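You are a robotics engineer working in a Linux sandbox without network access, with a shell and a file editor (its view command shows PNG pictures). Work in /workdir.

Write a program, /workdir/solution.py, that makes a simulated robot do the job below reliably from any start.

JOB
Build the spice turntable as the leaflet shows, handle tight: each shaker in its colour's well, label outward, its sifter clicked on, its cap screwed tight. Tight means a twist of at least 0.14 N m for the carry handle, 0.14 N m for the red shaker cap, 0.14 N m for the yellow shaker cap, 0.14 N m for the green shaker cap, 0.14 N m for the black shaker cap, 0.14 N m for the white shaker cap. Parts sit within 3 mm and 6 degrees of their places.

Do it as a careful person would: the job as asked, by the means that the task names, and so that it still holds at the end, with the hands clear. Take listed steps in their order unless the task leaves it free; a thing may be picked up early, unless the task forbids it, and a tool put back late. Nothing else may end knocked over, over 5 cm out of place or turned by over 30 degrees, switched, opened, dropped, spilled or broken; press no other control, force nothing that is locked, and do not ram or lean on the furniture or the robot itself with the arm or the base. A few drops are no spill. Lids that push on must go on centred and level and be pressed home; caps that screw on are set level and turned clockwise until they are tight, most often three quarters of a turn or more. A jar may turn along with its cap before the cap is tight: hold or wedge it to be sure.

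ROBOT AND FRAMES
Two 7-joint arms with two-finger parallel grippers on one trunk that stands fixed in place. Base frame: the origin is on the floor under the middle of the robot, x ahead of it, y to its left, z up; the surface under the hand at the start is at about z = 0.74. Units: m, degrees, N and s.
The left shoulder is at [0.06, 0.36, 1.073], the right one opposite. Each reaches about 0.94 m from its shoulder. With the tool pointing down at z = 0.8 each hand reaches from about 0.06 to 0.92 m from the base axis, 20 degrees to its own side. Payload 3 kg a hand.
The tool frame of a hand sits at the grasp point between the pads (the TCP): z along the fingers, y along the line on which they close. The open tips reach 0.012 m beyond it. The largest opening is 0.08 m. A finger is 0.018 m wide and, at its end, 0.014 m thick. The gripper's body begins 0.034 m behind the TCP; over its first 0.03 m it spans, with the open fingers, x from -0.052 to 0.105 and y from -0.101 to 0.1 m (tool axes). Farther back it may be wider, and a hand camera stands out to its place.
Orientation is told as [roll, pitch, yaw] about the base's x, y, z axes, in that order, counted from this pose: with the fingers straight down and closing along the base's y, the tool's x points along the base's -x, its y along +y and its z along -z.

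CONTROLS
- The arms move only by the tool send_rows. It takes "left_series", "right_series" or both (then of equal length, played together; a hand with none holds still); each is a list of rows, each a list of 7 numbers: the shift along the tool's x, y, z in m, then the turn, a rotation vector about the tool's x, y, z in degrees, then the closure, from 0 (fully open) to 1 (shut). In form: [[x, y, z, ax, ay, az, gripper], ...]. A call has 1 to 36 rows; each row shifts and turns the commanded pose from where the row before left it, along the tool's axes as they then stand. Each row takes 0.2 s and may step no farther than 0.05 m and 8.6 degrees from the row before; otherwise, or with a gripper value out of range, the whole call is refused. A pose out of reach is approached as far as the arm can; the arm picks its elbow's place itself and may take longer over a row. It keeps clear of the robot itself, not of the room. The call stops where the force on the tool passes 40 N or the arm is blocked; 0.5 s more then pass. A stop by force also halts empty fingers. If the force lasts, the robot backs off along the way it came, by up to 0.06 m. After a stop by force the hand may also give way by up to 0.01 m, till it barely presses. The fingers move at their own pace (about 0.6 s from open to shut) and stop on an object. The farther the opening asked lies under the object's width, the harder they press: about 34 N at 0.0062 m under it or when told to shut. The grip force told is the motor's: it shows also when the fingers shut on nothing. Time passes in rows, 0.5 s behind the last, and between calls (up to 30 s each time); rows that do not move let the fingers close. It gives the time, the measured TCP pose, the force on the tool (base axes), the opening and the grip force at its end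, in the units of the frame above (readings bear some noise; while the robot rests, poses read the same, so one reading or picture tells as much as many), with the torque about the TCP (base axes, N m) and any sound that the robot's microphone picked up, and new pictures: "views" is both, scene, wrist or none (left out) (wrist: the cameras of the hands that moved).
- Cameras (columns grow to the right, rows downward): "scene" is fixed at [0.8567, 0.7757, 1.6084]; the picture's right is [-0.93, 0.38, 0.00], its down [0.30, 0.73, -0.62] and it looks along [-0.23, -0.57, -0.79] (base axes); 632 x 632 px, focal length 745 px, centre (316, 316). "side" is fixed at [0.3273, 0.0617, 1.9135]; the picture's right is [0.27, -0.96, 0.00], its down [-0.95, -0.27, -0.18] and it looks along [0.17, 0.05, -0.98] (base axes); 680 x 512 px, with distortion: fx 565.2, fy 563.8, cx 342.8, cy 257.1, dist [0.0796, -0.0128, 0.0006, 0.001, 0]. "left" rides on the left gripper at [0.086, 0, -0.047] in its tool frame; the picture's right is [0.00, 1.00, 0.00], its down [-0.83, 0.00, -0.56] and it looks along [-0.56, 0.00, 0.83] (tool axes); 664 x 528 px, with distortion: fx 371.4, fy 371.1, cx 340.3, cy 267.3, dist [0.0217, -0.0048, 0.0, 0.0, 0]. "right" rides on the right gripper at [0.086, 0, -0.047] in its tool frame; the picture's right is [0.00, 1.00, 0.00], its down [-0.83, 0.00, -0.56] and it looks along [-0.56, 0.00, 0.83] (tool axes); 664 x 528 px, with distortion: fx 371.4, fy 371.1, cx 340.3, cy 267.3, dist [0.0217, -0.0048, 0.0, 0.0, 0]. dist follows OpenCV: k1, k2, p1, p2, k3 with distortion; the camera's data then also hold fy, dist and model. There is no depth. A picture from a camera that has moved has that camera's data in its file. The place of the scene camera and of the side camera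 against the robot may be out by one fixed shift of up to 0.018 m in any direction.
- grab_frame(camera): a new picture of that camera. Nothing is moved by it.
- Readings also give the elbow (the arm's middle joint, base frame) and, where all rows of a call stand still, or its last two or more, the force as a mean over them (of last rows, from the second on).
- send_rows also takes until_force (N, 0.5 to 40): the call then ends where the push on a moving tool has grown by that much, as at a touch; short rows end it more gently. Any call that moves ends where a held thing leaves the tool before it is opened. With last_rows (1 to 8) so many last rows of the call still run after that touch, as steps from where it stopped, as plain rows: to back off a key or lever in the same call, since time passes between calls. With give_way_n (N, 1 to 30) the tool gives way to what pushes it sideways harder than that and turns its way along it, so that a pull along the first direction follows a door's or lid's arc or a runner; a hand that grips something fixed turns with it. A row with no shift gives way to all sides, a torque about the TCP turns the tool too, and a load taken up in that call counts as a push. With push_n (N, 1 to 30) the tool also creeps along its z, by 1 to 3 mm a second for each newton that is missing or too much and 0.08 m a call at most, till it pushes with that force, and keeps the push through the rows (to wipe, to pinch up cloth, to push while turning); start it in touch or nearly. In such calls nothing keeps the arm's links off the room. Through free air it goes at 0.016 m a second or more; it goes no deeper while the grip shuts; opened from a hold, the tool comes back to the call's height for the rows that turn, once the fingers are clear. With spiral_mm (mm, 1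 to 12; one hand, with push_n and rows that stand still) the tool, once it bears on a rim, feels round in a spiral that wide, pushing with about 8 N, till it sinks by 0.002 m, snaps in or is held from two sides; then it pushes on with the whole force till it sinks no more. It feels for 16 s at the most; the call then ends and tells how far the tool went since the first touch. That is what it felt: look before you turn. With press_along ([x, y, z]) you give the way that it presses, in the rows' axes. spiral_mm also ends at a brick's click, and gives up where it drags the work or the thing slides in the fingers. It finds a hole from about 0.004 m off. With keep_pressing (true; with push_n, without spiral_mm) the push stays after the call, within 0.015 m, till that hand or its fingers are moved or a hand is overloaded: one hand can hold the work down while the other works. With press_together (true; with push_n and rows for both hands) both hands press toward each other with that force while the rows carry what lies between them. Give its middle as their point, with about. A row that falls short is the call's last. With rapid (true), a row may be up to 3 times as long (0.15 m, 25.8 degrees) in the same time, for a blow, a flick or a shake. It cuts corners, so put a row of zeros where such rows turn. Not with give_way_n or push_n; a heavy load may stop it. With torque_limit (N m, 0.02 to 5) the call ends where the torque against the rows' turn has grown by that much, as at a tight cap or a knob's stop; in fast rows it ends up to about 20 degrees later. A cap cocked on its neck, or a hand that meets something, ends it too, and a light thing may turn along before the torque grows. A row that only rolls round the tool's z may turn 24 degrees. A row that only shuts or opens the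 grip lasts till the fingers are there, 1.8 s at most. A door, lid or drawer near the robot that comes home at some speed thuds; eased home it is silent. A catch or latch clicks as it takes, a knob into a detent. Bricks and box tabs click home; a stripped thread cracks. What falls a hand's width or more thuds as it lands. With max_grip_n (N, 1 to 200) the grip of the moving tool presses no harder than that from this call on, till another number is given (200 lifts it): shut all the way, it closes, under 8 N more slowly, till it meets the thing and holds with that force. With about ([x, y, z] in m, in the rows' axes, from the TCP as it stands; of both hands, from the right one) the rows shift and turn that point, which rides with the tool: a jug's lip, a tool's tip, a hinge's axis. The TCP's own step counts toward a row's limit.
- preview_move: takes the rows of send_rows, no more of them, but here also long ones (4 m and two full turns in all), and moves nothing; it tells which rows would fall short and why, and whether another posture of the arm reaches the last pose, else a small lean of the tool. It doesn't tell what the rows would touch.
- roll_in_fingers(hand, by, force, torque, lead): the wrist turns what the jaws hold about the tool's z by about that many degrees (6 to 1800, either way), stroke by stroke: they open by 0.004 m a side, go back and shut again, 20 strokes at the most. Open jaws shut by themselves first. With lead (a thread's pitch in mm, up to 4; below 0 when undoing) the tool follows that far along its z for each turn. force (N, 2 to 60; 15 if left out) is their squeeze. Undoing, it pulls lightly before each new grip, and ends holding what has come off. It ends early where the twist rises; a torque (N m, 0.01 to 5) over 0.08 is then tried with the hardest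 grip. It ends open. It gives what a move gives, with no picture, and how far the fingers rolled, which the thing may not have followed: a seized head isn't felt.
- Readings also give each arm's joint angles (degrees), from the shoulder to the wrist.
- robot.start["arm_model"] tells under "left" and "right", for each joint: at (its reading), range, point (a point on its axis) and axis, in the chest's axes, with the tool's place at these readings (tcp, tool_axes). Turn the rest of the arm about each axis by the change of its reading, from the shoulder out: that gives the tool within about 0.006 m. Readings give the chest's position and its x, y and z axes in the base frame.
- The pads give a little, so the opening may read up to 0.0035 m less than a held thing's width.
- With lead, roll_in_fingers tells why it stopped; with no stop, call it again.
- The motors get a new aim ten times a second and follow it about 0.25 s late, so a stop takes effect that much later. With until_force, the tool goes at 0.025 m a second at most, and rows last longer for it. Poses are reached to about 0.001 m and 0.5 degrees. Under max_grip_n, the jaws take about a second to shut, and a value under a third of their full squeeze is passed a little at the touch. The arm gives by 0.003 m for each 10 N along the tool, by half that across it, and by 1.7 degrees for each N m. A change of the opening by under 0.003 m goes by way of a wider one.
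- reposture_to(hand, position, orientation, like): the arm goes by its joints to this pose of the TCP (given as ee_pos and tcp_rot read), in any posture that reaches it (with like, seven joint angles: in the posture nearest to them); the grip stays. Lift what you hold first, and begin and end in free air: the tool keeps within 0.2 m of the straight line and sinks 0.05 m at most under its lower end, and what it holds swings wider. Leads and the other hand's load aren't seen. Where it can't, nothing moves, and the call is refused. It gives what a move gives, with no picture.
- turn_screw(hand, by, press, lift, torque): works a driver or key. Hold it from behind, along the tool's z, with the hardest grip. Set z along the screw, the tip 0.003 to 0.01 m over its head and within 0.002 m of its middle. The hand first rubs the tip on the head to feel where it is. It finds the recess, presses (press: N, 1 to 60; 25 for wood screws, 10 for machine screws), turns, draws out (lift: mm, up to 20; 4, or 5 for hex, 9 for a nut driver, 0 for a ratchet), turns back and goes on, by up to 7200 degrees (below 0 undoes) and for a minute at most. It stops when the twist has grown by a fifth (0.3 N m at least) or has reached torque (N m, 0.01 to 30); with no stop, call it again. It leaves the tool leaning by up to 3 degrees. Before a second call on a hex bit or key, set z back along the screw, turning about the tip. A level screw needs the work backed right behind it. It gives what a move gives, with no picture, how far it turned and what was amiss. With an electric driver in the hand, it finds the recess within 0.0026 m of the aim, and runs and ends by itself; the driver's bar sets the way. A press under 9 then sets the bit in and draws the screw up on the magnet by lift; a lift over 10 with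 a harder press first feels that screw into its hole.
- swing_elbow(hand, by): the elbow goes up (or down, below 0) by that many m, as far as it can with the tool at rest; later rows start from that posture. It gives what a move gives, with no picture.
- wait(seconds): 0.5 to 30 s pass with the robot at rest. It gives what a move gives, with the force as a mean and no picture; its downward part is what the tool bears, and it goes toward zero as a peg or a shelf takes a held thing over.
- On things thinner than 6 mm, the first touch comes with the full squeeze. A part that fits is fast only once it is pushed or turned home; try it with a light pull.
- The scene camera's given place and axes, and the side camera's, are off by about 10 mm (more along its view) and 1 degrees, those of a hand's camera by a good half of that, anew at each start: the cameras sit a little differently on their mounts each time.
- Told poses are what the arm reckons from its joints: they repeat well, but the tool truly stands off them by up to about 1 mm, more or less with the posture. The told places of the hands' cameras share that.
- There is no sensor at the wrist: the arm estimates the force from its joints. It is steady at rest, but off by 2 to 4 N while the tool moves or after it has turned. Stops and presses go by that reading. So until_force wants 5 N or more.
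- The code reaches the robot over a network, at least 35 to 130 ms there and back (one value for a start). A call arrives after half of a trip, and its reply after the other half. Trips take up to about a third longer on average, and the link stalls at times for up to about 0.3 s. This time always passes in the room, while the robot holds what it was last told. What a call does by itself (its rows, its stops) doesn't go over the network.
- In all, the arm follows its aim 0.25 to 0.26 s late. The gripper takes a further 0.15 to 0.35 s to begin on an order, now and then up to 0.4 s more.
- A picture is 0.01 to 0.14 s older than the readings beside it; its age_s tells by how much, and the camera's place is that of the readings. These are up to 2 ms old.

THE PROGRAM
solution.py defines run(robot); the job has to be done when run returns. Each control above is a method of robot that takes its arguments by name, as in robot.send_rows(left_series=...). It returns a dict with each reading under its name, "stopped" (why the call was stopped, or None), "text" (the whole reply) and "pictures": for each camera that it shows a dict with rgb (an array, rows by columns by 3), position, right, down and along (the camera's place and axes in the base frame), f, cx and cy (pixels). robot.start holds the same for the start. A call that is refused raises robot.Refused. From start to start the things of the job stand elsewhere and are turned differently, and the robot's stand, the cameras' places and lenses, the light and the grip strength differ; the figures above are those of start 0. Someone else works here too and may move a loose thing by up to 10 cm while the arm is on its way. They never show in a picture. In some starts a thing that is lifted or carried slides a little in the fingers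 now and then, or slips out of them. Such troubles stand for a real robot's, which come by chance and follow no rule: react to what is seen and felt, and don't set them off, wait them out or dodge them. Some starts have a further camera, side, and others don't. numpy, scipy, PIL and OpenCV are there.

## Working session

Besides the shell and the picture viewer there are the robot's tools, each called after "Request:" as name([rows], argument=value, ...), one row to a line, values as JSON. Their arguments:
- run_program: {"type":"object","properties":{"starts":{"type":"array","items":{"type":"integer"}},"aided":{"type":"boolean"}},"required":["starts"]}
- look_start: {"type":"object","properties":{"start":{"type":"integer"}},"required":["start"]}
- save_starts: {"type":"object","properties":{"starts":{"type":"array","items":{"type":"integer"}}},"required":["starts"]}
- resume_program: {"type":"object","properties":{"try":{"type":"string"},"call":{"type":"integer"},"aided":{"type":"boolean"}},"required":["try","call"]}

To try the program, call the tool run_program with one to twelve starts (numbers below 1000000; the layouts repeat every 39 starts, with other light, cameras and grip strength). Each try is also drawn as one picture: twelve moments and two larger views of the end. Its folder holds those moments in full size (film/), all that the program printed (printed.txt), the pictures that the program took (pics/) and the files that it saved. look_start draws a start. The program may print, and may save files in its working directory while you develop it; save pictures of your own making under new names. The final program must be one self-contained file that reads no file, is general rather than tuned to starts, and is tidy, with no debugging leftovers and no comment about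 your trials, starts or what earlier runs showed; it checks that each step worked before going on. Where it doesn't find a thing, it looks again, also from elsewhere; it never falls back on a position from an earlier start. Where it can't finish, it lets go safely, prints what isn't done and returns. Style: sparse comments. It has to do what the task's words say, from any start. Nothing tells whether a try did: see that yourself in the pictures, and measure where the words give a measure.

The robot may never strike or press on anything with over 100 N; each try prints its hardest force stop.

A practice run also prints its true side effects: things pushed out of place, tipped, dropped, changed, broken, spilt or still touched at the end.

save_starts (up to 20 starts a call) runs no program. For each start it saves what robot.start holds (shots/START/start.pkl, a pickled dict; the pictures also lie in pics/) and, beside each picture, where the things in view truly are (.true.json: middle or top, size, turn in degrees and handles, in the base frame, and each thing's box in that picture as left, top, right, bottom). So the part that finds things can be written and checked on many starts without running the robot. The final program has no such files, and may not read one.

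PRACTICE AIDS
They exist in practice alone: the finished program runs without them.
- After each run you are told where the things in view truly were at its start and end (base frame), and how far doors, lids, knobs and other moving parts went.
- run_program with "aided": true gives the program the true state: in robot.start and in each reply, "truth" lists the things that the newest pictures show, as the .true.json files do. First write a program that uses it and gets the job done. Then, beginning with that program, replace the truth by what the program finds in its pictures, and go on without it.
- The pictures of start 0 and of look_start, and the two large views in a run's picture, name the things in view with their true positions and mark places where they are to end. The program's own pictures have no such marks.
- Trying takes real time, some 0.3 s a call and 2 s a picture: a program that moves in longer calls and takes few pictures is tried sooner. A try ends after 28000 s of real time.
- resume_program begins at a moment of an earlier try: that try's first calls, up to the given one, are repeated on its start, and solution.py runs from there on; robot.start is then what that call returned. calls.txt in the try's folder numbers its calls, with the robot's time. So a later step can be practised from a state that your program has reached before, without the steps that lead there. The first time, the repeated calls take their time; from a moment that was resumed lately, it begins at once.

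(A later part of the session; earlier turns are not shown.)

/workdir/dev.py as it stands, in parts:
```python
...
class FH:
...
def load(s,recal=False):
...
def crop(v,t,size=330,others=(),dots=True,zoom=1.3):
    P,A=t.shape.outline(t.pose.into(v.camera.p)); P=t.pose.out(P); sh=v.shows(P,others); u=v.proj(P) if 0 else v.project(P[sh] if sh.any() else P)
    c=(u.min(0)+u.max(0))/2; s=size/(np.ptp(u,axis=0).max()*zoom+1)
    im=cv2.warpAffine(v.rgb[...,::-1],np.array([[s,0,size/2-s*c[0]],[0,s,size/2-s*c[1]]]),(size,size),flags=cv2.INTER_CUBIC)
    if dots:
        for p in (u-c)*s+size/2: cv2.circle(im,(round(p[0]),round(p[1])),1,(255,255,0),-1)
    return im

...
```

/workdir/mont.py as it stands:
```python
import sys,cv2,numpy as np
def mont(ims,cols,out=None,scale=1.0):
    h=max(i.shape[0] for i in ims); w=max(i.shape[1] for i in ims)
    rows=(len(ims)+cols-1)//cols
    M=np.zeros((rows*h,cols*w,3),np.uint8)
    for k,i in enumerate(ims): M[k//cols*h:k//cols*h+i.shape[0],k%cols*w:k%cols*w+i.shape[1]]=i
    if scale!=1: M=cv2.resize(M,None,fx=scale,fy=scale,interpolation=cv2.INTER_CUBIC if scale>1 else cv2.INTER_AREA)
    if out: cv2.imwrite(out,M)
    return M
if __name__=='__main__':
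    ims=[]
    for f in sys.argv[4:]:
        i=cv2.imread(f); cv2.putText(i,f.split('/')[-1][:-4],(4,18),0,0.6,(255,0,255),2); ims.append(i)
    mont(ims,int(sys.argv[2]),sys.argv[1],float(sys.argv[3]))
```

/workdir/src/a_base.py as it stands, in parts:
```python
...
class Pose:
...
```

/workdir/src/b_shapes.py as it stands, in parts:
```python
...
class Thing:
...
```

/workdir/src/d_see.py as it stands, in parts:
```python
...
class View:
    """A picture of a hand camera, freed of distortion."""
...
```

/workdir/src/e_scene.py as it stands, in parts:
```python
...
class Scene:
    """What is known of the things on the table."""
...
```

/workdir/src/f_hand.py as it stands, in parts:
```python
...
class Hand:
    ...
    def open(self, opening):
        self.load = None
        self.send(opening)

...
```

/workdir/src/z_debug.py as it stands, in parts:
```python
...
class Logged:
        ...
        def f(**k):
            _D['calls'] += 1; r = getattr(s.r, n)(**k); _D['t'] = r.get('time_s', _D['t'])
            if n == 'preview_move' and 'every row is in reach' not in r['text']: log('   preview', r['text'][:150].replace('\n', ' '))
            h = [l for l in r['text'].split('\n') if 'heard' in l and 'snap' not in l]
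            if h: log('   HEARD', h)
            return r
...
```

```bash
cd /workdir && grep -v 'confirm\|checkpoint\| found \| label \|settle\|above\|as much as was asked\|base.*tilt' runs/015_start11/log.txt | awk '$1>330' | cut -c1-150 | head -48; grep "stop.*40\|passed" runs/015_start11/log.txt | grep -v 'as much' | cut -c1-220
```

```text
333 375   down [0.0 1.0 1.2] [-0.6 -0.3  0.3] []
336 378   placed [0.5 0.9 0.1] red shaker [0.75  0.187 0.828] tilt 0 match 0.53 err [-0.6 1.2 1.1] tilt 0 dyaw -1
337 378 pick green sifter right tool [ 0.578 -0.253  0.753] swivel 3 lean [-0. -0.  0.] open 0.05
342 386   seen green sifter [ 0.578 -0.255  0.744] tilt 0 match 0.86 err [-0.5 -1.1 0.5] tilt 0 dyaw -0
345 390   shut 0.0334 [0.2 -0.3 0.7] [-0.5 -0.9  1.5]
347 391   hold green sifter expected [-0.2 0.0 12.6] change [0.0 -0.7 0.5] [ 0.  -0.2 -0. ] 0.83 0.83 true-exp ('[-1.7 -0.4 -0.3]', 0)
348 391 set down green sifter [ 0.348 -0.129  0.753] swivel 6 lean [-0. -0.  0.]
350 396    stop right stopped in row 4 (right hand): the force on the tool passed its limit at 40 N (the reading [0.2 0.6 -5.6] [ 0.  -0.1  0.1] [-0.9
350 396   landed [-0.6 -0.2 1.6] [-0.9  0.2  1.7]
353 398    preview left hand would fall short: row 4, 5 (row 4: the arm would meet the other arm; short by 0.104 m and 18.0 degrees; no clear posture 
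354 398    preview left hand would fall short: row 4, 5 (row 4: the arm would meet the other arm; short by 0.106 m and 17.0 degrees; no clear posture 
355 398    preview left hand would fall short: row 4, 5 (row 4: the arm would meet the other arm; short by 0.106 m and 21.0 degrees; no clear posture 
356 398    preview left hand would fall short: row 4, 5 (row 4: the arm would meet the other arm; short by 0.112 m and 15.0 degrees; no clear posture 
357 398    preview left hand would fall short: row 4, 5 (row 4: the arm would meet the other arm; short by 0.106 m and 23.0 degrees; no clear posture 
358 398    preview left hand would fall short: row 4, 5 (row 4: the arm would meet the other arm; short by 0.111 m and 12.0 degrees; no clear posture 
359 398    preview left hand would fall short: row 5, 6 (row 5: the arm would meet the other arm; short by 0.103 m and 24.0 degrees; no clear posture 
360 398    preview left hand would fall short: row 4, 5 (row 4: the arm would meet the other arm; short by 0.123 m and 11.0 degrees; no clear posture 
361 398    preview left hand would fall short: row 5, 6 (row 5: the arm would meet the other arm; short by 0.115 m and 29.0 degrees; no clear posture 
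362 398    preview left hand would fall short: row 4, 5 (row 4: the arm would meet the other arm; short by 0.149 m and 10.0 degrees; no clear posture 
363 398    preview left hand would fall short: row 5, 6, 7 (row 5: the arm would meet the other arm; short by 0.01 m and 3.0 degrees; no clear posture
364 398    preview left hand would fall short: row 4, 5 (row 4: the arm would meet the other arm; short by 0.156 m and 8.0 degrees; no clear posture r
365 398    preview left hand would fall short: row 4, 5, 6, 7, 8 (row 4: the arm would meet the other arm; short by 0.102 m and 18.0 degrees; no clear
366 398 pick green sifter right tool [ 0.349 -0.129  0.753] swivel 6 lean [0. 0. 0.] open 0.05
370 402   seen green sifter [ 0.348 -0.13   0.744] tilt 0 match 0.78 err [0.5 -0.7 0.4] tilt 0 dyaw -0
373 406   shut 0.0334 [0.1 0.1 -0.2] [-0.6 -1.2  0.1]
375 407   hold green sifter expected [-0.1 0.0 13.5] change [0.4 -0.6 0.5] [-0.   0.2 -0. ] 0.84 0.84 true-exp ('[-0.7 -0.6 -0.3]', 0)
376 407 set down green sifter [ 0.348 -0.129  0.754] swivel 6 lean [ 0. -0.  0.]
378 410   landed [-0.5 -0.0 -1.1] [-1.1  0.7  0.7]
381 412    preview left hand would fall short: row 4, 5 (row 4: the arm would meet the other arm; short by 0.104 m and 18.0 degrees; no clear posture 
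382 412    preview left hand would fall short: row 4, 5 (row 4: the arm would meet the other arm; short by 0.106 m and 17.0 degrees; no clear posture 
383 412    preview left hand would fall short: row 4, 5 (row 4: the arm would meet the other arm; short by 0.106 m and 21.0 degrees; no clear posture 
384 412    preview left hand would fall short: row 4, 5 (row 4: the arm would meet the other arm; short by 0.115 m and 15.0 degrees; no clear posture 
385 412    preview left hand would fall short: row 4, 5 (row 4: the arm would meet the other arm; short by 0.106 m and 23.0 degrees; no clear posture 
386 412    preview left hand would fall short: row 4, 5 (row 4: the arm would meet the other arm; short by 0.114 m and 13.0 degrees; no clear posture 
387 412    preview left hand would fall short: row 5, 6 (row 5: the arm would meet the other arm; short by 0.105 m and 25.0 degrees; no clear posture 
388 412    preview left hand would fall short: row 4, 5 (row 4: the arm would meet the other arm; short by 0.121 m and 11.0 degrees; no clear posture 
389 412    preview left hand would fall short: row 5, 6 (row 5: the arm would meet the other arm; short by 0.115 m and 29.0 degrees; no clear posture 
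390 412    preview left hand would fall short: row 4, 5 (row 4: the arm would meet the other arm; short by 0.149 m and 10.0 degrees; no clear posture 
391 412    preview left hand would fall short: row 5, 6, 7 (row 5: the arm would meet the other arm; short by 0.01 m and 3.0 degrees; no clear posture
392 412    preview left hand would fall short: row 4, 5 (row 4: the arm would meet the other arm; short by 0.156 m and 8.0 degrees; no clear posture r
393 412    preview left hand would fall short: row 4, 5, 6, 7, 8 (row 4: the arm would meet the other arm; short by 0.102 m and 18.0 degrees; no clear
394 412 pick green sifter right tool [ 0.349 -0.129  0.753] swivel 6 lean [0. 0. 0.] open 0.05
398 415   seen green sifter [ 0.35  -0.129  0.744] tilt 0 match 0.80 err [0.9 -0.9 0.4] tilt 0 dyaw -0
401 419   shut 0.0334 [0.2 0.2 -0.0] [-0.1 -1.9 -0.6]
403 420   hold green sifter expected [-0.2 0.0 13.3] change [-0.2 -0.5 0.4] [-0.   0.1 -0. ] 0.86 0.86 true-exp ('[-1.1 -0.4 -0.8]', 0)
404 420 set down green sifter [ 0.349 -0.13   0.754] swivel 6 lean [-0. -0.  0.]
406 423   landed [-0.2 -0.1 -1.1] [-0.4  0.2  1.3]
409 425    preview left hand would fall short: row 4, 5 (row 4: the arm would meet the other arm; short by 0.104 m and 18.0 degrees; no clear posture 
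350 396    stop right stopped in row 4 (right hand): the force on the tool passed its limit at 40 N (the reading [0.2 0.6 -5.6] [ 0.  -0.1  0.1] [-0.9  0.2  1.7]
548 492    stop right stopped in row 4 (right hand): the force on the tool passed its limit at 40 N (the reading [-0.2 -0.8 -3.6] [0.3 0.  0. ] [-1.  -0.2 -1. ]
```

```bash
cd /workdir && cat >> dev.py <<'E'
def log(*a): pass
def mm(v): return '[' + ' '.join('%.1f' % (x * 1000) for x in v) + ']'
class Run:
    def __init__(s,name):
        s.d=glob.glob(f'/workdir/runs/{name}')[0]; s.v={}
        with open(s.d+'/views.pkl','rb') as f:
            try:
                while 1: r=pickle.load(f); s.v[r['call']]=r
            except EOFError: pass
        s.states=sorted(int(f.split('_')[-1][:-4]) for f in glob.glob(s.d+'/state_*')); s.H={n:FH(n) for n in('left','right')}
        if s.states:
            for h,(p,R,c) in zip(s.H.values(),s.state(s.states[0])['hands']): h.mount=Pose(p,R); h.cast=c
    def state(s,c): return pickle.load(open(s.d+'/state_%d.pkl'%max([k for k in s.states if k<=c] or s.states[:1]),'rb'))
    def scene(s,c):
        S=Scene()
        for n,(kind,col,p,R,l) in s.state(c)['things'].items(): S.things[n]=Thing(kind,Pose(p,R),col)
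        return S
    def view(s,c,load=False):
        r=s.v[c]; h=s.H[r['hand']]; h.pose=Pose(*r['tool']); h.width=r['width']; p=dict(r['pic']); p['rgb']=cv2.imread(s.d+'/pics/%03d_%s.png'%(c,r['hand']))[...,::-1].copy()
        v=View(p,h); v.rec=r
        if r['load']: v.held=Thing(r['load'][0].split()[-1],v.tool@Pose(*r['load'][1:])); v.load=v.held if load else None
        return v
E
cat > t9.py <<'E'
from dev import *
r=Run('015*'); ims=[]
for c in (62,125,148,192,257,289):
    v=r.view(c); ims.append(crop(v,v.held,540,zoom=1.15))
mont(ims,3,'v/o.png')
E
python3 t9.py
```

```text
[ WARN:0@0.290] global loadsave.cpp:275 findDecoder imread_('/workdir/runs/015_start11/pics/062_left.png'): can't open/read file: check file path/integrity
Traceback (most recent call last):
  File "/workdir/t9.py", line 4, in <module>
    v=r.view(c); ims.append(crop(v,v.held,540,zoom=1.15))
  File "/workdir/dev.py", line 54, in view
    r=s.v[c]; h=s.H[r['hand']]; h.pose=Pose(*r['tool']); h.width=r['width']; p=dict(r['pic']); p['rgb']=cv2.imread(s.d+'/pics/%03d_%s.png'%(c,r['hand']))[...,::-1].copy()
                                                                                                        ~~~~~~~~~~~~~~~~~~~~~~~~~~~~~~~~~~~~~~~~~~~~~~~~~^^^^^^^^^^
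TypeError: 'NoneType' object is not subscriptable
```

View /workdir/v/o.png

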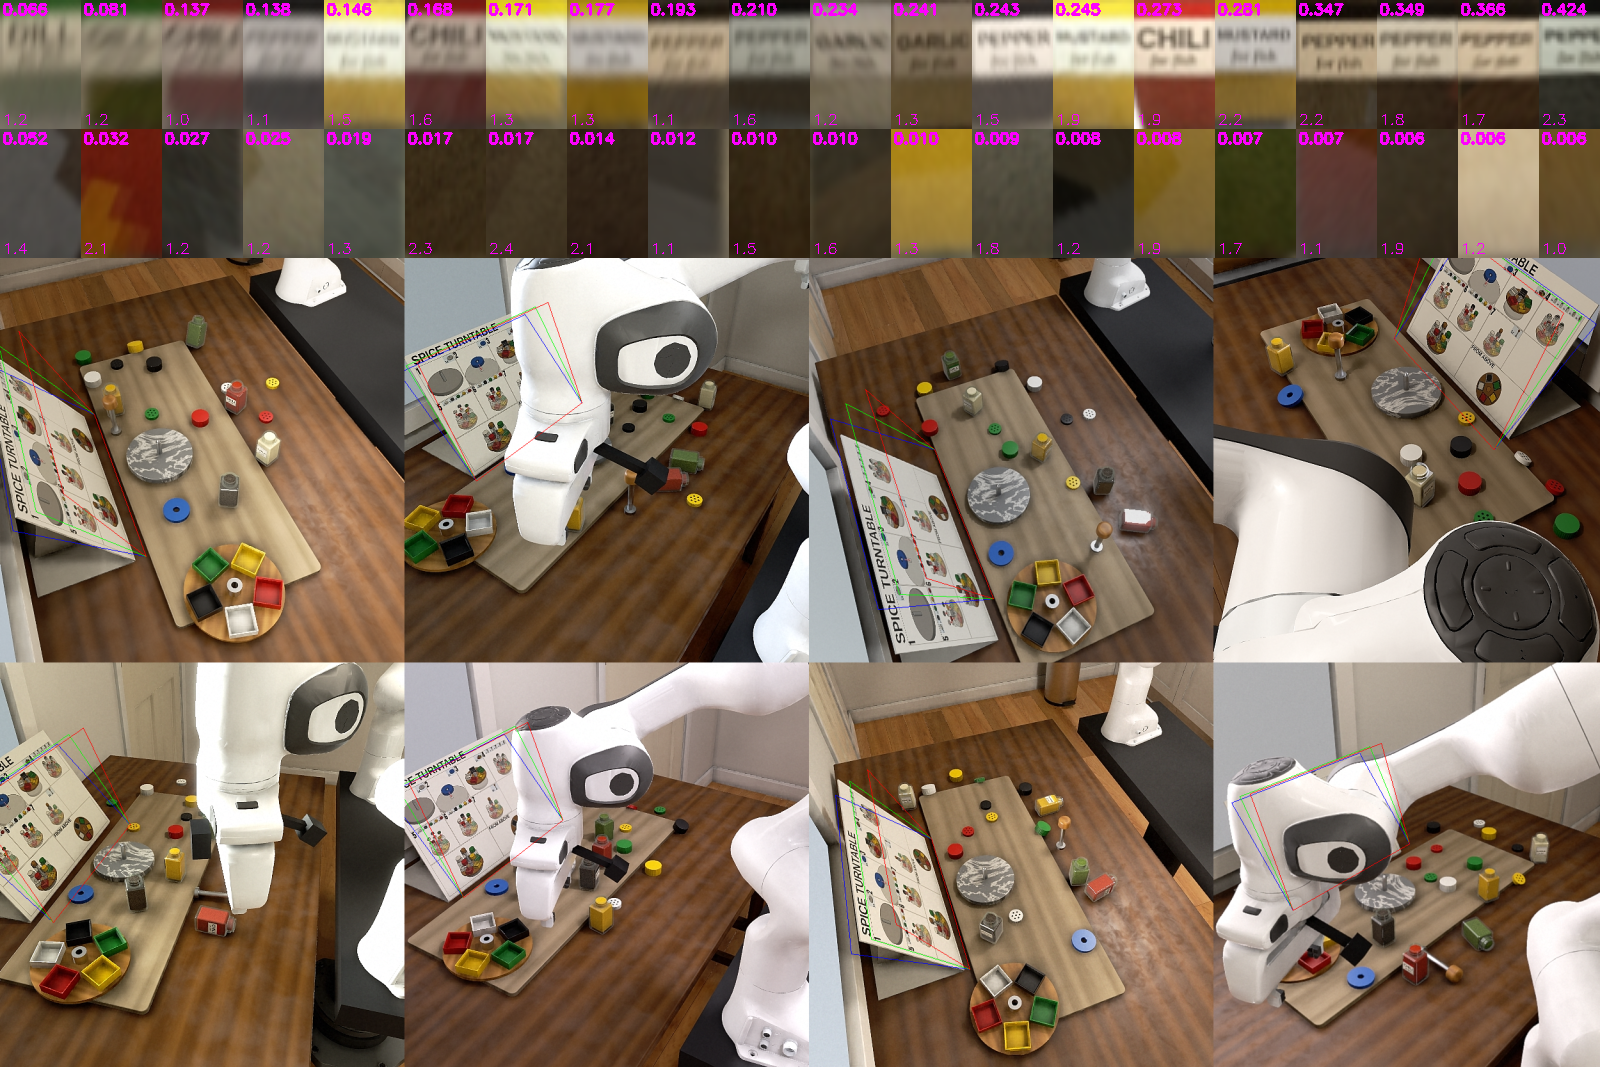

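```bash
cd /workdir && ls && wc -l src/* && cat mk.py ed.py dev.py
```

```text
ba0.py
cal0.npy
dev.py
ed.py
lib0.py
m1.py
m2.py
m3.py
meas.py
mk.py
mont.py
pics
runs
shots
shots.py
solution.py
src
start0
stats.py
t1.py
t2.py
t3.py
t4.py
t5.py
t6.py
t7.py
t8.py
t9.py
v
  103 src/a_base.py
  168 src/b_shapes.py
  201 src/d_see.py
  159 src/e_scene.py
  155 src/f_hand.py
  141 src/g_plan.py
  228 src/h_work.py
  226 src/i_build.py
   39 src/z_debug.py
 1420 total
import glob,sys
a=sys.argv[1:]
s=''.join(open(f).read() for f in sorted(glob.glob('/workdir/src/[a-y]_*.py')))
if a==['final']: s=''.join(l for l in s.splitlines(True) if not l.rstrip().endswith('#D'))
else: s+=open('/workdir/src/z_debug.py').read()+'RESUME = %r\n'%('/workdir/runs/%s/state_%s.pkl'%tuple(a) if a else None)
open('/workdir/solution.py','w').write(s); compile(s,'s','exec'); print(len(s.splitlines()),'lines')
def sub(f,*pairs):
    import glob
    f=glob.glob(f'/workdir/src/{f}*')[0]; s=open(f).read()
    for a,b in zip(pairs[::2],pairs[1::2]):
        if isinstance(a,tuple):
            i=s.index(a[0]); j=s.index(a[1],i+1) if a[1] else len(s); s=s[:i]+b+s[j:]
        else:
            assert s.count(a)==1,(s.count(a),a); s=s.replace(a,b)
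    open(f,'w').write(s)
import glob,pickle,time,sys,json,os
exec(''.join(open(f).read() for f in sorted(glob.glob('/workdir/src/[a-y]_*.py'))))
from mont import mont
np.set_printoptions(suppress=True,precision=4,linewidth=200)
class FH:
    def __init__(s,n): s.name=n; s.mount=Pose(); s.width=.08; s.cast=np.zeros(3); s.load=None
CAM=Pose(LENS,np.array([[0,1,0],[-.827,0,-.562],[-.562,0,.827]]).T)
def mkview(p,h,width=None):
    A=Rotation.from_matrix(np.array([p['right'],p['down'],p['along']]).T).as_matrix()
    h.pose=Pose(p['position'],A)@CAM.inverse(); h.width=width or p.get('width',.08); return View(p,h)
NAMES={'turntable foot':'foot','bearing ring':'ring','turntable deck':'deck','chili shaker':'red shaker','mustard shaker':'yellow shaker','dill shaker':'green shaker','pepper shaker':'black shaker','garlic shaker':'white shaker','carry handle':'handle'}
def nm(n): return NAMES.get(n,n.replace('shaker cap','cap'))
STARTS=(0,2,3,5,8,11,12,18)
def load(s,recal=False):
    S,T=pickle.load(open(f'runs/013_start{s}/survey.pkl','rb')); H={n:FH(n) for n in('left','right')}
    V=[mkview(p,H[p['hand']]) for p in S if p['hand'] in H]; f=f'v/cal{s}.pkl'
    if recal or not os.path.exists(f):
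        t=time.time(); n=calibrate(list(H.values()),V,Thing('foot',Pose(at(T['turntable foot']['centre'],.752)))); pickle.dump([(h.mount.p,h.mount.R) for h in H.values()],open(f,'wb'))
        print(s,n,round(time.time()-t,1),[(np.round(h.mount.p*1000,1),np.round(Rotation.from_matrix(h.mount.R).as_rotvec(degrees=True),2)) for h in H.values()])
    for h,m in zip(H.values(),pickle.load(open(f,'rb'))): h.mount=Pose(*m)
    for h in H.values(): h.cast=paint(at(T['turntable foot']['centre'],.77)+toward(np.arange(0,360,10.))*.045,[v for v in V if v.hand is h])*(1,1,0)
    return V,{nm(n):t for n,t in T.items()},H
def crop(v,t,size=330,others=(),dots=True,zoom=1.3):
    P,A=t.shape.outline(t.pose.into(v.camera.p)); P=t.pose.out(P); sh=v.shows(P,others); u=v.proj(P) if 0 else v.project(P[sh] if sh.any() else P)
    c=(u.min(0)+u.max(0))/2; s=size/(np.ptp(u,axis=0).max()*zoom+1)
    im=cv2.warpAffine(v.rgb[...,::-1],np.array([[s,0,size/2-s*c[0]],[0,s,size/2-s*c[1]]]),(size,size),flags=cv2.INTER_CUBIC)
    if dots:
        for p in (u-c)*s+size/2: cv2.circle(im,(round(p[0]),round(p[1])),1,(255,255,0),-1)
    return im

DBG=[]
def scene(s):
    S=Scene()
    for n,m in pickle.load(open(f'v/scene{s}.pkl','rb')).items(): w=n.split(); S.things[n]=Thing(w[-1],Pose(*m),w[0] if len(w)>1 else None)
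    return S
def log(*a): pass
def mm(v): return '[' + ' '.join('%.1f' % (x * 1000) for x in v) + ']'
class Run:
    def __init__(s,name):
        s.d=glob.glob(f'/workdir/runs/{name}')[0]; s.v={}
        with open(s.d+'/views.pkl','rb') as f:
            try:
                while 1: r=pickle.load(f); s.v[r['call']]=r
            except EOFError: pass
        s.states=sorted(int(f.split('_')[-1][:-4]) for f in glob.glob(s.d+'/state_*')); s.H={n:FH(n) for n in('left','right')}
        if s.states:
            for h,(p,R,c) in zip(s.H.values(),s.state(s.states[0])['hands']): h.mount=Pose(p,R); h.cast=c
    def state(s,c): return pickle.load(open(s.d+'/state_%d.pkl'%max([k for k in s.states if k<=c] or s.states[:1]),'rb'))
    def scene(s,c):
        S=Scene()
        for n,(kind,col,p,R,l) in s.state(c)['things'].items(): S.things[n]=Thing(kind,Pose(p,R),col)
        return S
    def view(s,c,load=False):
        r=s.v[c]; h=s.H[r['hand']]; h.pose=Pose(*r['tool']); h.width=r['width']; p=dict(r['pic']); p['rgb']=cv2.imread(s.d+'/pics/%03d_%s.png'%(c,r['hand']))[...,::-1].copy()
        v=View(p,h); v.rec=r
        if r['load']: v.held=Thing(r['load'][0].split()[-1],v.tool@Pose(*r['load'][1:])); v.load=v.held if load else None
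        return v
```

```bash
cd /workdir && cat src/a_base.py src/b_shapes.py src/d_see.py
```

```text
"""Builds the spice turntable: ring, deck, shakers, sifters, caps, handle."""
from collections import namedtuple
from functools import cache, cached_property
from itertools import combinations, islice, product
from operator import attrgetter, itemgetter

import cv2
import numpy as np
from scipy.optimize import least_squares
from scipy.spatial.transform import Rotation

X, Y, Z = np.eye(3)
DOWN = np.diag([-1.0, 1.0, -1.0])


class Trouble(Exception):
    """A step did not work; the caller may try it again."""


class Moved(Trouble):
    """A thing was not where it had been seen."""


# ---------------------------------------------------------------- geometry

def unit(v):
    return v / np.maximum(np.linalg.norm(v, axis=-1, keepdims=True), 1e-12)


def wrap(angle, middle=0.0, period=360.0):
    return (angle - middle + period / 2) % period - period / 2 + middle


def heading(v):
    return np.degrees(np.arctan2(v[1], v[0]))


def toward(angle):
    a = np.radians(angle)
    return np.stack([np.cos(a), np.sin(a), np.zeros_like(a)], -1)


def turn(degrees_about):
    return cv2.Rodrigues(np.radians(np.asarray(degrees_about, float)))[0]


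def lean_of(axis):
    """The rotation vector, in degrees, that tips the vertical onto axis."""
    hinge = np.array([-axis[1], axis[0], 0.0])
    size = np.linalg.norm(hinge)
    return (hinge / size if size > 1e-9 else X) * np.degrees(np.arctan2(size, axis[2]))


def at(xy, z):
    return np.array([xy[0], xy[1], z])


def apart(a, b):
    return float(np.hypot(a[0] - b[0], a[1] - b[1]))


class Pose:
    def __init__(self, p=(0.0, 0.0, 0.0), R=np.eye(3)):
        self.p, self.R = np.array(p, float), np.array(R, float)

    def __matmul__(self, other):
        return Pose(self.p + self.R @ other.p, self.R @ other.R)

    def inverse(self):
        return Pose(-self.p @ self.R, self.R.T)

    def out(self, points):
        return points @ self.R.T + self.p

    def into(self, points):
        return (points - self.p) @ self.R

    def shifted(self, by):
        return Pose(self.p + by, self.R)

    def spun(self, angle):
        return Pose(self.p, turn(Z * angle) @ self.R)

    def at_height(self, z):
        return Pose(at(self.p, z), self.R)

    @property
    def axis(self):
        return self.R[:, 2]

    @property
    def tilt(self):
        return float(np.linalg.norm(lean_of(self.axis)))

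    @property
    def yaw(self):
        return heading(turn(-lean_of(self.axis)) @ self.R[:, 0])


def tool_axes(yaw, pitch=0.0):
    return turn(Z * yaw) @ turn(Y * pitch) @ DOWN


# ---------------------------------------------------------------- shapes

class Solid:
    """A drum (half: its radius) or a block (half: two half widths), sized in mm."""

    def __init__(self, half, low, high, bevel=0.0, place=Pose(), opaque=True, drawn=True):
        self.round, self.opaque, self.drawn, self.bevel = np.isscalar(half), opaque, drawn, bevel / 1000
        self.half = np.append(np.broadcast_to(half, 2), (high - low) / 2) / 1000
        self.place = place @ Pose(Z * (low + high) / 2000)

    def distance(self, points):
        local = self.place.into(points)
        out = np.abs(local) - self.half
        if self.round:
            out = np.stack([np.hypot(local[:, 0], local[:, 1]) - self.half[0], out[:, 2]], 1)
        return np.linalg.norm(np.maximum(out, 0), axis=1) + np.minimum(out.max(1), 0)

    def hides(self, points, eye):
        start = self.place.into(points)
        ray = self.place.into(eye) - start + 1e-9
        half = self.half - 0.0002 - self.bevel / 2
        ends = np.sort([(-half - start) / ray, (half - start) / ray], axis=0)
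        enter, leave = np.maximum(ends[0].max(1), 0), np.minimum(ends[1].min(1), 1)
        if self.round:
            start, ray = start[:, :2], ray[:, :2]
            length = (ray ** 2).sum(1)
            nearest = -(start * ray).sum(1) / length
            chord = np.sqrt(np.maximum(nearest ** 2 - ((start ** 2).sum(1) - half[0] ** 2) / length, 0))
            enter, leave = np.maximum(enter, nearest - chord), np.minimum(leave, nearest + chord)
        return enter < leave

    @cached_property
    def creases(self):
        """Points on the edges, with the normals of the two faces that meet there."""
        core, found = self.half - self.bevel, []
        faces = (Z, -Z) if self.half[2] else (Z,)
        if self.round:
            out = toward(180 * spread(np.pi * self.half[0], 60))
            found = [(out * core + face * core, out, face) for face in faces]
        else:
            pairs = list(product((X, Y, -X, -Y), faces))
            pairs += list(product((X, -X), (Y, -Y))) if self.half[2] else []
            for a, b in pairs:
                run = np.abs(np.cross(a, b)) * core
                found.append(((a + b) * core + np.outer(spread(run.sum(), 30), run), a, b))
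        return np.concatenate([np.broadcast_arrays(*edge) for edge in found], 1)

    def outline(self, eye):
        eye = self.place.into(eye)
        points, a, b = self.creases
        along, sight = np.cross(a, b), eye - points
        facing = ((a * sight).sum(1) > 0).astype(int) + ((b * sight).sum(1) > 0)
        shown = facing == 1 if self.bevel else facing > 0
        if not self.half[2]:
            shown = sight[:, 2] > 0
        out = unit(np.cross(along, sight))
        points = points + self.bevel * out * np.sign((out * (a + b)).sum(1, keepdims=True))
        points, along = points[shown], along[shown]
        if self.round and self.half[2] and apart(eye, Z) > 1.5 * self.half[0]:
            graze = np.degrees(np.arccos(self.half[0] / apart(eye, Z)))
            rise = self.half[2] - self.bevel
            for side in (-graze, graze):
                line = toward(heading(eye) + side) * self.half[0] + np.outer(spread(rise, 30), Z * rise)
                points, along = np.vstack([points, line]), np.vstack([along, 0 * line + Z])
        return self.place.out(points), along @ self.place.R.T

    def skin(self, spacing):
        axes = [np.linspace(-1, 1, int(2 * half / spacing) + 2) for half in self.half]
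        grid = np.array(list(product(*axes)))
        grid = grid[np.abs(grid).max(1) == 1]
        if self.round:
            grid[:, :2] = unit(grid[:, :2]) * np.abs(grid[:, :2]).max(1, keepdims=True)
        return self.place.out(grid * self.half)


def spread(half_length, most):
    count = int(np.clip(half_length / 0.0017, 2, most))
    return (np.arange(count) + 0.5) * 2 / count - 1


class Shape:
    """Solids about the z axis, with the origin in the middle of the underside."""

    def __init__(self, *solids, period=0):
        self.solids, self.period = solids, period
        self.bodies = [solid for solid in solids if solid.half[2]]
        corners = np.vstack([solid.skin(1.0) for solid in solids])
        self.height = corners[:, 2].max()
        self.radius = np.hypot(corners[:, 0], corners[:, 1]).max()

    @cached_property
    def skin(self):
        return np.vstack([body.skin(max(0.005, body.half.max() / 6)) for body in self.bodies])

    def distance(self, points):
        return np.min([body.distance(points) for body in self.bodies], axis=0)

    def hides(self, points, eye):
        return np.any([body.hides(points, eye) for body in self.bodies if body.opaque], axis=0)

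    def outline(self, eye):
        points, along = np.concatenate([solid.outline(eye) for solid in self.solids if solid.drawn], 1)
        shown = ~self.hides(points, eye)
        return points[shown], along[shown]


TABLE = 0.74
BOARD = TABLE + 0.012
COLOURS = ("red", "yellow", "green", "black", "white")
COLOURED = ("shaker", "sifter", "cap")
PARTS = ["foot", "ring", "deck", *(f"{colour} {kind}" for kind in COLOURED for colour in COLOURS), "handle"]
WELLS = {colour: Pose(toward(72.0 * i) * 0.062, turn(Z * 72 * i)) for i, colour in enumerate(COLOURS)}
SHAPES = {
    "board": Shape(Solid((150, 380), 0, 12), period=180),
    "leaflet": Shape(Solid((148.5, 210), 0, 0), Solid((148.5, 210), -180, 0, drawn=False)),
    "foot": Shape(Solid(75, 0, 18), Solid(6, 18, 55.5), Solid(3, 55.5, 63)),
    "ring": Shape(Solid(28, 0, 9), Solid(6.3, 9, 9)),
    "deck": Shape(Solid(90, 0, 7), Solid(14, 7, 28), Solid(6.3, 28, 28),
                  *(Solid((25, 25), 7, 25, place=well) for well in WELLS.values()), period=72),
    "shaker": Shape(Solid((21, 21), 0, 66, 4.5, opaque=False), Solid(14.5, 69, 82, opaque=False),
                    Solid(17.3, 69, 69), Solid((18.5, 18.5), 3, 63, 4), Solid(12, 63, 77.5), period=90),
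    "sifter": Shape(Solid(17, 0, 9), Solid(2, 9, 9)),
    "cap": Shape(Solid(20.8, 0, 20)),
    "handle": Shape(Solid(13, 0, 8), Solid(6, 8, 87), Solid(16, 87, 112, 6)),
    "turntable": Shape(Solid(91, 0, 123)),
}


class Thing:
    def __init__(self, kind, pose, colour=None):
        self.kind, self.shape, self.pose, self.colour = kind, SHAPES[kind], pose, colour
        self.match, self.labelled = 0.0, False

    @property
    def name(self):
        return f"{self.colour} {self.kind}" if self.colour else self.kind

    @property
    def middle(self):
        return self.pose.out(Z * self.shape.height / 2)

    @property
    def skin(self):
        return self.pose.out(self.shape.skin)

    def distance(self, points):
        return self.shape.distance(self.pose.into(points))

    def overlaps(self, other):
        return apart(self.middle, other.middle) < 0.3 and min(
            a.distance(np.vstack([b.skin, b.middle])).min() for a, b in ((self, other), (other, self))) < -0.004

    def hides(self, points, eye):
        sight = unit(points.mean(0) - eye)
        off = np.linalg.norm(np.cross(self.middle - eye, sight))
        if off > np.hypot(self.shape.radius, self.shape.height / 2) + np.ptp(points, axis=0).max():
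            return np.zeros(len(points), bool)
        return self.shape.hides(self.pose.into(points), self.pose.into(eye))


@cache
def fingers(opening):
    """Both fingers, in the tool's frame."""
    return Shape(*(Solid((9, half), low, high, place=Pose(Y * side * (opening / 2 + middle / 1000)))
                   for side in (-1, 1)
                   for middle, half, low, high in ((7, 7, -10, 12), (11, 9, -22, -10), (16, 11, -40, -22))))


# ---------------------------------------------------------------- seeing

class View:
    """A picture of a hand camera, freed of distortion."""

    def __init__(self, picture, hand):
        self.focal = np.array([picture["f"], picture.get("fy", picture["f"])])
        self.centre = np.array([picture["cx"], picture["cy"]])
        self.K = np.vstack([np.c_[np.diag(self.focal), self.centre], Z])
        self.rgb = cv2.undistort(picture["rgb"], self.K, np.array(picture.get("dist", [0] * 5), float))
        self.tone = cv2.GaussianBlur(self.rgb.astype(np.float32), (0, 0), 0.7) + 25
        axes = np.array([picture["right"], picture["down"], picture["along"]]).T
        self.told = Pose(picture["position"], Rotation.from_matrix(axes).as_matrix())
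        self.hand, self.tool, self.fingers = hand, hand.pose, fingers(round(hand.width, 3))
        self.load = hand.load and Thing(hand.load.kind, hand.pose @ hand.hold)

    @property
    def camera(self):
        return self.told @ self.hand.mount

    @property
    def finger_row(self):
        return int(self.project(self.tool.out(np.array([[0.012, 0, 0.015]])))[0, 1])

    def project(self, points):
        local = self.camera.into(points)
        return local[..., :2] / np.maximum(local[..., 2:], 1e-3) * self.focal + self.centre

    def rays(self, pixels):
        return np.c_[(pixels - self.centre) / self.focal, np.ones(len(pixels))]

    def meet(self, rays, height):
        rays = rays @ self.camera.R.T
        return self.camera.p + rays * (height - self.camera.p[2]) / rays[:, 2:]

    def shows(self, points, others=()):
        pixels, eye = self.project(points), self.camera.p
        shown = ((pixels > 8) & (pixels < np.subtract(self.rgb.shape[1::-1], 9))).all(1)
        if shown.any():
            shown &= ~self.fingers.hides(self.tool.into(points), self.tool.into(eye))
            for other in filter(None, (self.load, *others)):
                shown &= ~other.hides(points, eye)
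        return shown

    def sample(self, pixels):
        return cv2.remap(self.tone, pixels.astype(np.float32), None, cv2.INTER_CUBIC,
                         borderMode=cv2.BORDER_REPLICATE)

    def edges_near(self, points, along, reach):
        """For each point, the plane through the eye and the edge found beside it, and that edge's strength."""
        pixels = self.project(points)
        run = unit(self.project(points + 1e-4 * along) - pixels)
        across = run[:, ::-1] * (1, -1)
        steps = np.arange(-np.ceil(reach) - 1.5, np.ceil(reach) + 1.6, 0.5)
        line = pixels[:, None] + across[:, None] * steps[:, None]
        strips = np.array([self.sample(line + k * run[:, None]) for k in (-1.5, 0, 1.5)])
        strips /= strips.mean((0, 2), keepdims=True)
        tone = strips.mean(0)
        rise = np.linalg.norm(tone[:, 4:] - tone[:, :-4], axis=2)
        askew = np.linalg.norm(strips[2] - strips[0], axis=2)[:, 3:-3] / 1.5
        before, rise, after, steps = rise[:, :-2], rise[:, 1:-1], rise[:, 2:], steps[3:-3]
        clean = np.maximum(rise - askew, 0) * ((rise > before) & (rise >= after))
        best = (np.sqrt(clean) * np.exp(-(steps / reach) ** 2)).argmax(1)
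        pick = np.arange(len(best)), best
        offset = steps[best] + 0.25 * ((after - before) / np.maximum(2 * rise - before - after, 1e-3))[pick]
        rays = self.rays(pixels + across * offset[:, None])
        planes = np.cross(rays, np.c_[run, np.zeros(len(best))]) @ self.camera.R.T
        depth = self.camera.into(points)[:, 2:]
        return planes * self.focal[0] / depth, clean[pick] ** 2 / (clean[pick] ** 2 + 0.06 ** 2)


def fit(thing, views, slack, others=(), reaches=(6, 4, 3, 2, 2), axes=np.eye(3)):
    """Moves the thing onto the edges in the views, and tells how well it matches, from 0 to 1.

    slack: how far it is expected to shift (mm) and turn (degrees) along and about the axes.
    """
    stiffness = np.diag(1 / np.r_[np.divide(slack[:3], 1000), np.radians(slack[3:])] ** 2)
    moved = np.zeros(6)
    rim = thing.pose.out(thing.shape.outline(thing.pose.into(Z * 100))[0])
    views = [view for view in views if view.shows(rim).mean() > 0.2]
    for reach in reaches:
        rows, misses, strengths = [], [], []
        for view in views:
            points, along = thing.shape.outline(thing.pose.into(view.camera.p))
            points, along = thing.pose.out(points), along @ thing.pose.R.T
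            shown = view.shows(points, others)
            if shown.any():
                points = points[shown]
                zoom = max(1.0, 0.2 / np.linalg.norm(thing.middle - view.camera.p))
                planes, strength = view.edges_near(points, along[shown], reach * zoom)
                rows.append(np.c_[planes @ axes, np.cross(points - thing.middle, planes) @ axes] / zoom)
                misses.append(((points - view.camera.p) * planes).sum(1) / zoom)
                strengths.append(strength)
        if sum(map(len, rows)) < 15:
            thing.match = 0.0
            return thing
        rows, misses, strengths = np.vstack(rows), np.concatenate(misses), np.concatenate(strengths)
        weighted = rows.T * strengths / (1 + (3 * misses / reach) ** 2)
        step = -np.linalg.solve(weighted @ rows + stiffness, weighted @ misses + stiffness @ moved)
        moved += step
        thing.pose = Pose(thing.middle + axes @ step[:3], turn(np.degrees(axes @ step[3:]))) \
            @ thing.pose.shifted(-thing.middle)
    thing.match = float(np.mean(strengths * np.exp(-(misses / 1.3) ** 2)))
    return thing


def calibrate(hands, views, foot):
    """Finds how each camera truly sits on its hand, from points seen in several views."""
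    sift, matcher, marks, pairs = cv2.SIFT_create(1500, contrastThreshold=0.02), cv2.BFMatcher(), [], []
    top = foot.pose.out(Z * 0.018)
    for view in views:
        grey = cv2.cvtColor(view.rgb[:view.finger_row - 25], cv2.COLOR_RGB2GRAY)
        spots, codes = sift.detectAndCompute(grey, None)
        if len(spots) > 10:
            marks.append((view, view.rays(np.array([spot.pt for spot in spots]) - 0.25), codes))
    for (a, rays_a, codes_a), (b, rays_b, codes_b) in combinations(marks, 2):
        same = np.array([(best.queryIdx, best.trainIdx) for best, second in matcher.knnMatch(codes_a, codes_b, 2)
                         if best.distance < 0.7 * second.distance])
        if len(same) > 8 and np.linalg.norm(a.told.p - b.told.p) > 0.03:
            rays_a, rays_b = rays_a[same[:, 0]], rays_b[same[:, 1]]
            on_foot = np.linalg.norm(a.meet(rays_a, top[2]) - top, axis=1) < 0.065
            pairs.append((a, b, rays_a, rays_b, on_foot))

    def misses(offsets, height=None):
        height = height or top[2] + offsets[-1] * 0.01
        for hand, offset in zip(hands, offsets[:-1].reshape(-1, 6)):
            hand.mount = Pose(offset[:3] * 0.01, turn(offset[3:]))
        found = [offsets]
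        for a, b, rays_a, rays_b, on_foot in pairs:
            between = a.camera.inverse() @ b.camera
            essential = np.cross(between.p, between.R.T).T
            lines_a, lines_b = rays_b @ essential.T, rays_a @ essential
            scale = np.sqrt((lines_a[:, :2] ** 2 + lines_b[:, :2] ** 2).sum(1))
            found.append((a.focal[0] * (rays_a * lines_a).sum(1) / scale)[~on_foot])
            found.append(700 * (a.meet(rays_a, height) - b.meet(rays_b, height))[on_foot, :2].ravel())
        return np.concatenate(found)

    offsets = np.zeros(6 * len(hands) + 1)
    for pixels in (6.0, 1.5):
        offsets = least_squares(misses, offsets, loss="cauchy", f_scale=pixels, xtol=1e-3).x
    height = min((TABLE + 0.018, BOARD + 0.018), key=lambda z: abs(top[2] + offsets[-1] * 0.01 - z))
    log("foot top", top[2] + offsets[-1] * 0.01, offsets.round(2))  #D
    offsets = least_squares(misses, offsets, loss="cauchy", f_scale=0.7, xtol=1e-3, args=(height,)).x
    return int((np.abs(misses(offsets, height)) < 1).sum())


class Relief:
    """The edges that several views agree on, in level layers over a patch of the table."""

    CELL, RISE = 0.002, 0.004

    def __init__(self, views, low, high):
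        self.views, self.low, self.layers = views, np.array(low), {}
        self.size = tuple(int(n) for n in np.subtract(high, low) / self.CELL)
        x, y = (self.low[i] + self.CELL * np.arange(self.size[i], dtype=np.float32) for i in (0, 1))
        self.weights, self.tones = [], [np.log(view.tone[:view.finger_row]) for view in views]
        for view in views:
            eye = view.camera.p
            slant = np.hypot(x - eye[0], y[:, None] - eye[1]) / (eye[2] - TABLE)
            self.weights.append(np.clip(2.2 - 1.7 * slant, 0, 1).astype(np.float32))

    def layer(self, level):
        """Edge directions as complex numbers with doubled angles."""
        if level not in self.layers:
            total, count = 0, 0.3
            for view, tone, weight in zip(self.views, self.tones, self.weights):
                corner = at(self.low, TABLE + level * self.RISE) - view.camera.p
                warp = view.K @ view.camera.R.T @ np.c_[X * self.CELL, Y * self.CELL, corner]
                flat = cv2.warpPerspective(tone, warp, self.size, borderValue=(np.nan,) * 3,
                                           flags=cv2.WARP_INVERSE_MAP | cv2.INTER_LINEAR)
                dx, dy = cv2.Sobel(flat, -1, 1, 0), cv2.Sobel(flat, -1, 0, 1)
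                xx, yy, xy = (cv2.transform(both, np.ones((1, 3))) for both in (dx * dx, dy * dy, dx * dy))
                grain = (xx - yy + 2j * xy) * (weight / (xx + yy + 0.6))
                seen = np.isfinite(xx + yy)
                total, count = total + np.where(seen, grain, 0), count + seen * weight
            self.layers[level] = total / count
        return self.layers[level]

    def match(self, shape, pose):
        """How well the shape, seen from above and shifted to each cell, lies on edges."""
        points, along = shape.outline(pose.into(Z * 100))
        points, along = pose.out(points), along @ pose.R.T
        cells = np.round((points - Z * TABLE) / (self.CELL, self.CELL, self.RISE)).astype(int)
        skip = len(cells) // 70 + 1
        total = np.zeros(self.size[::-1], np.float32)
        for (i, j, level), run in zip(cells[::skip], along[::skip]):
            into, out_of = (tuple(slice(max(k, 0), min(k, 0) or None) for k in shift) for shift in ((-j, -i), (j, i)))
            total[into] -= (self.layer(level)[out_of] * np.complex64(complex(run[0], -run[1]) ** 2)).real
        return total / len(cells[::skip])

    def candidates(self, kind, stances, count):
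        best, which = np.zeros(self.size[::-1], np.float32), np.zeros(self.size[::-1], int)
        for index, pose in enumerate(stances):
            score = self.match(SHAPES[kind], pose)
            which[score > best] = index
            best = np.maximum(best, score)
        peaks = np.argwhere((best == cv2.dilate(best, np.ones((9, 9)))) & (best > 0.1))
        for j, i in sorted(peaks, key=lambda peak: -best[tuple(peak)])[:count]:
            yield Thing(kind, stances[which[j, i]].shifted(at(self.low + np.multiply((i, j), self.CELL), 0)))
```

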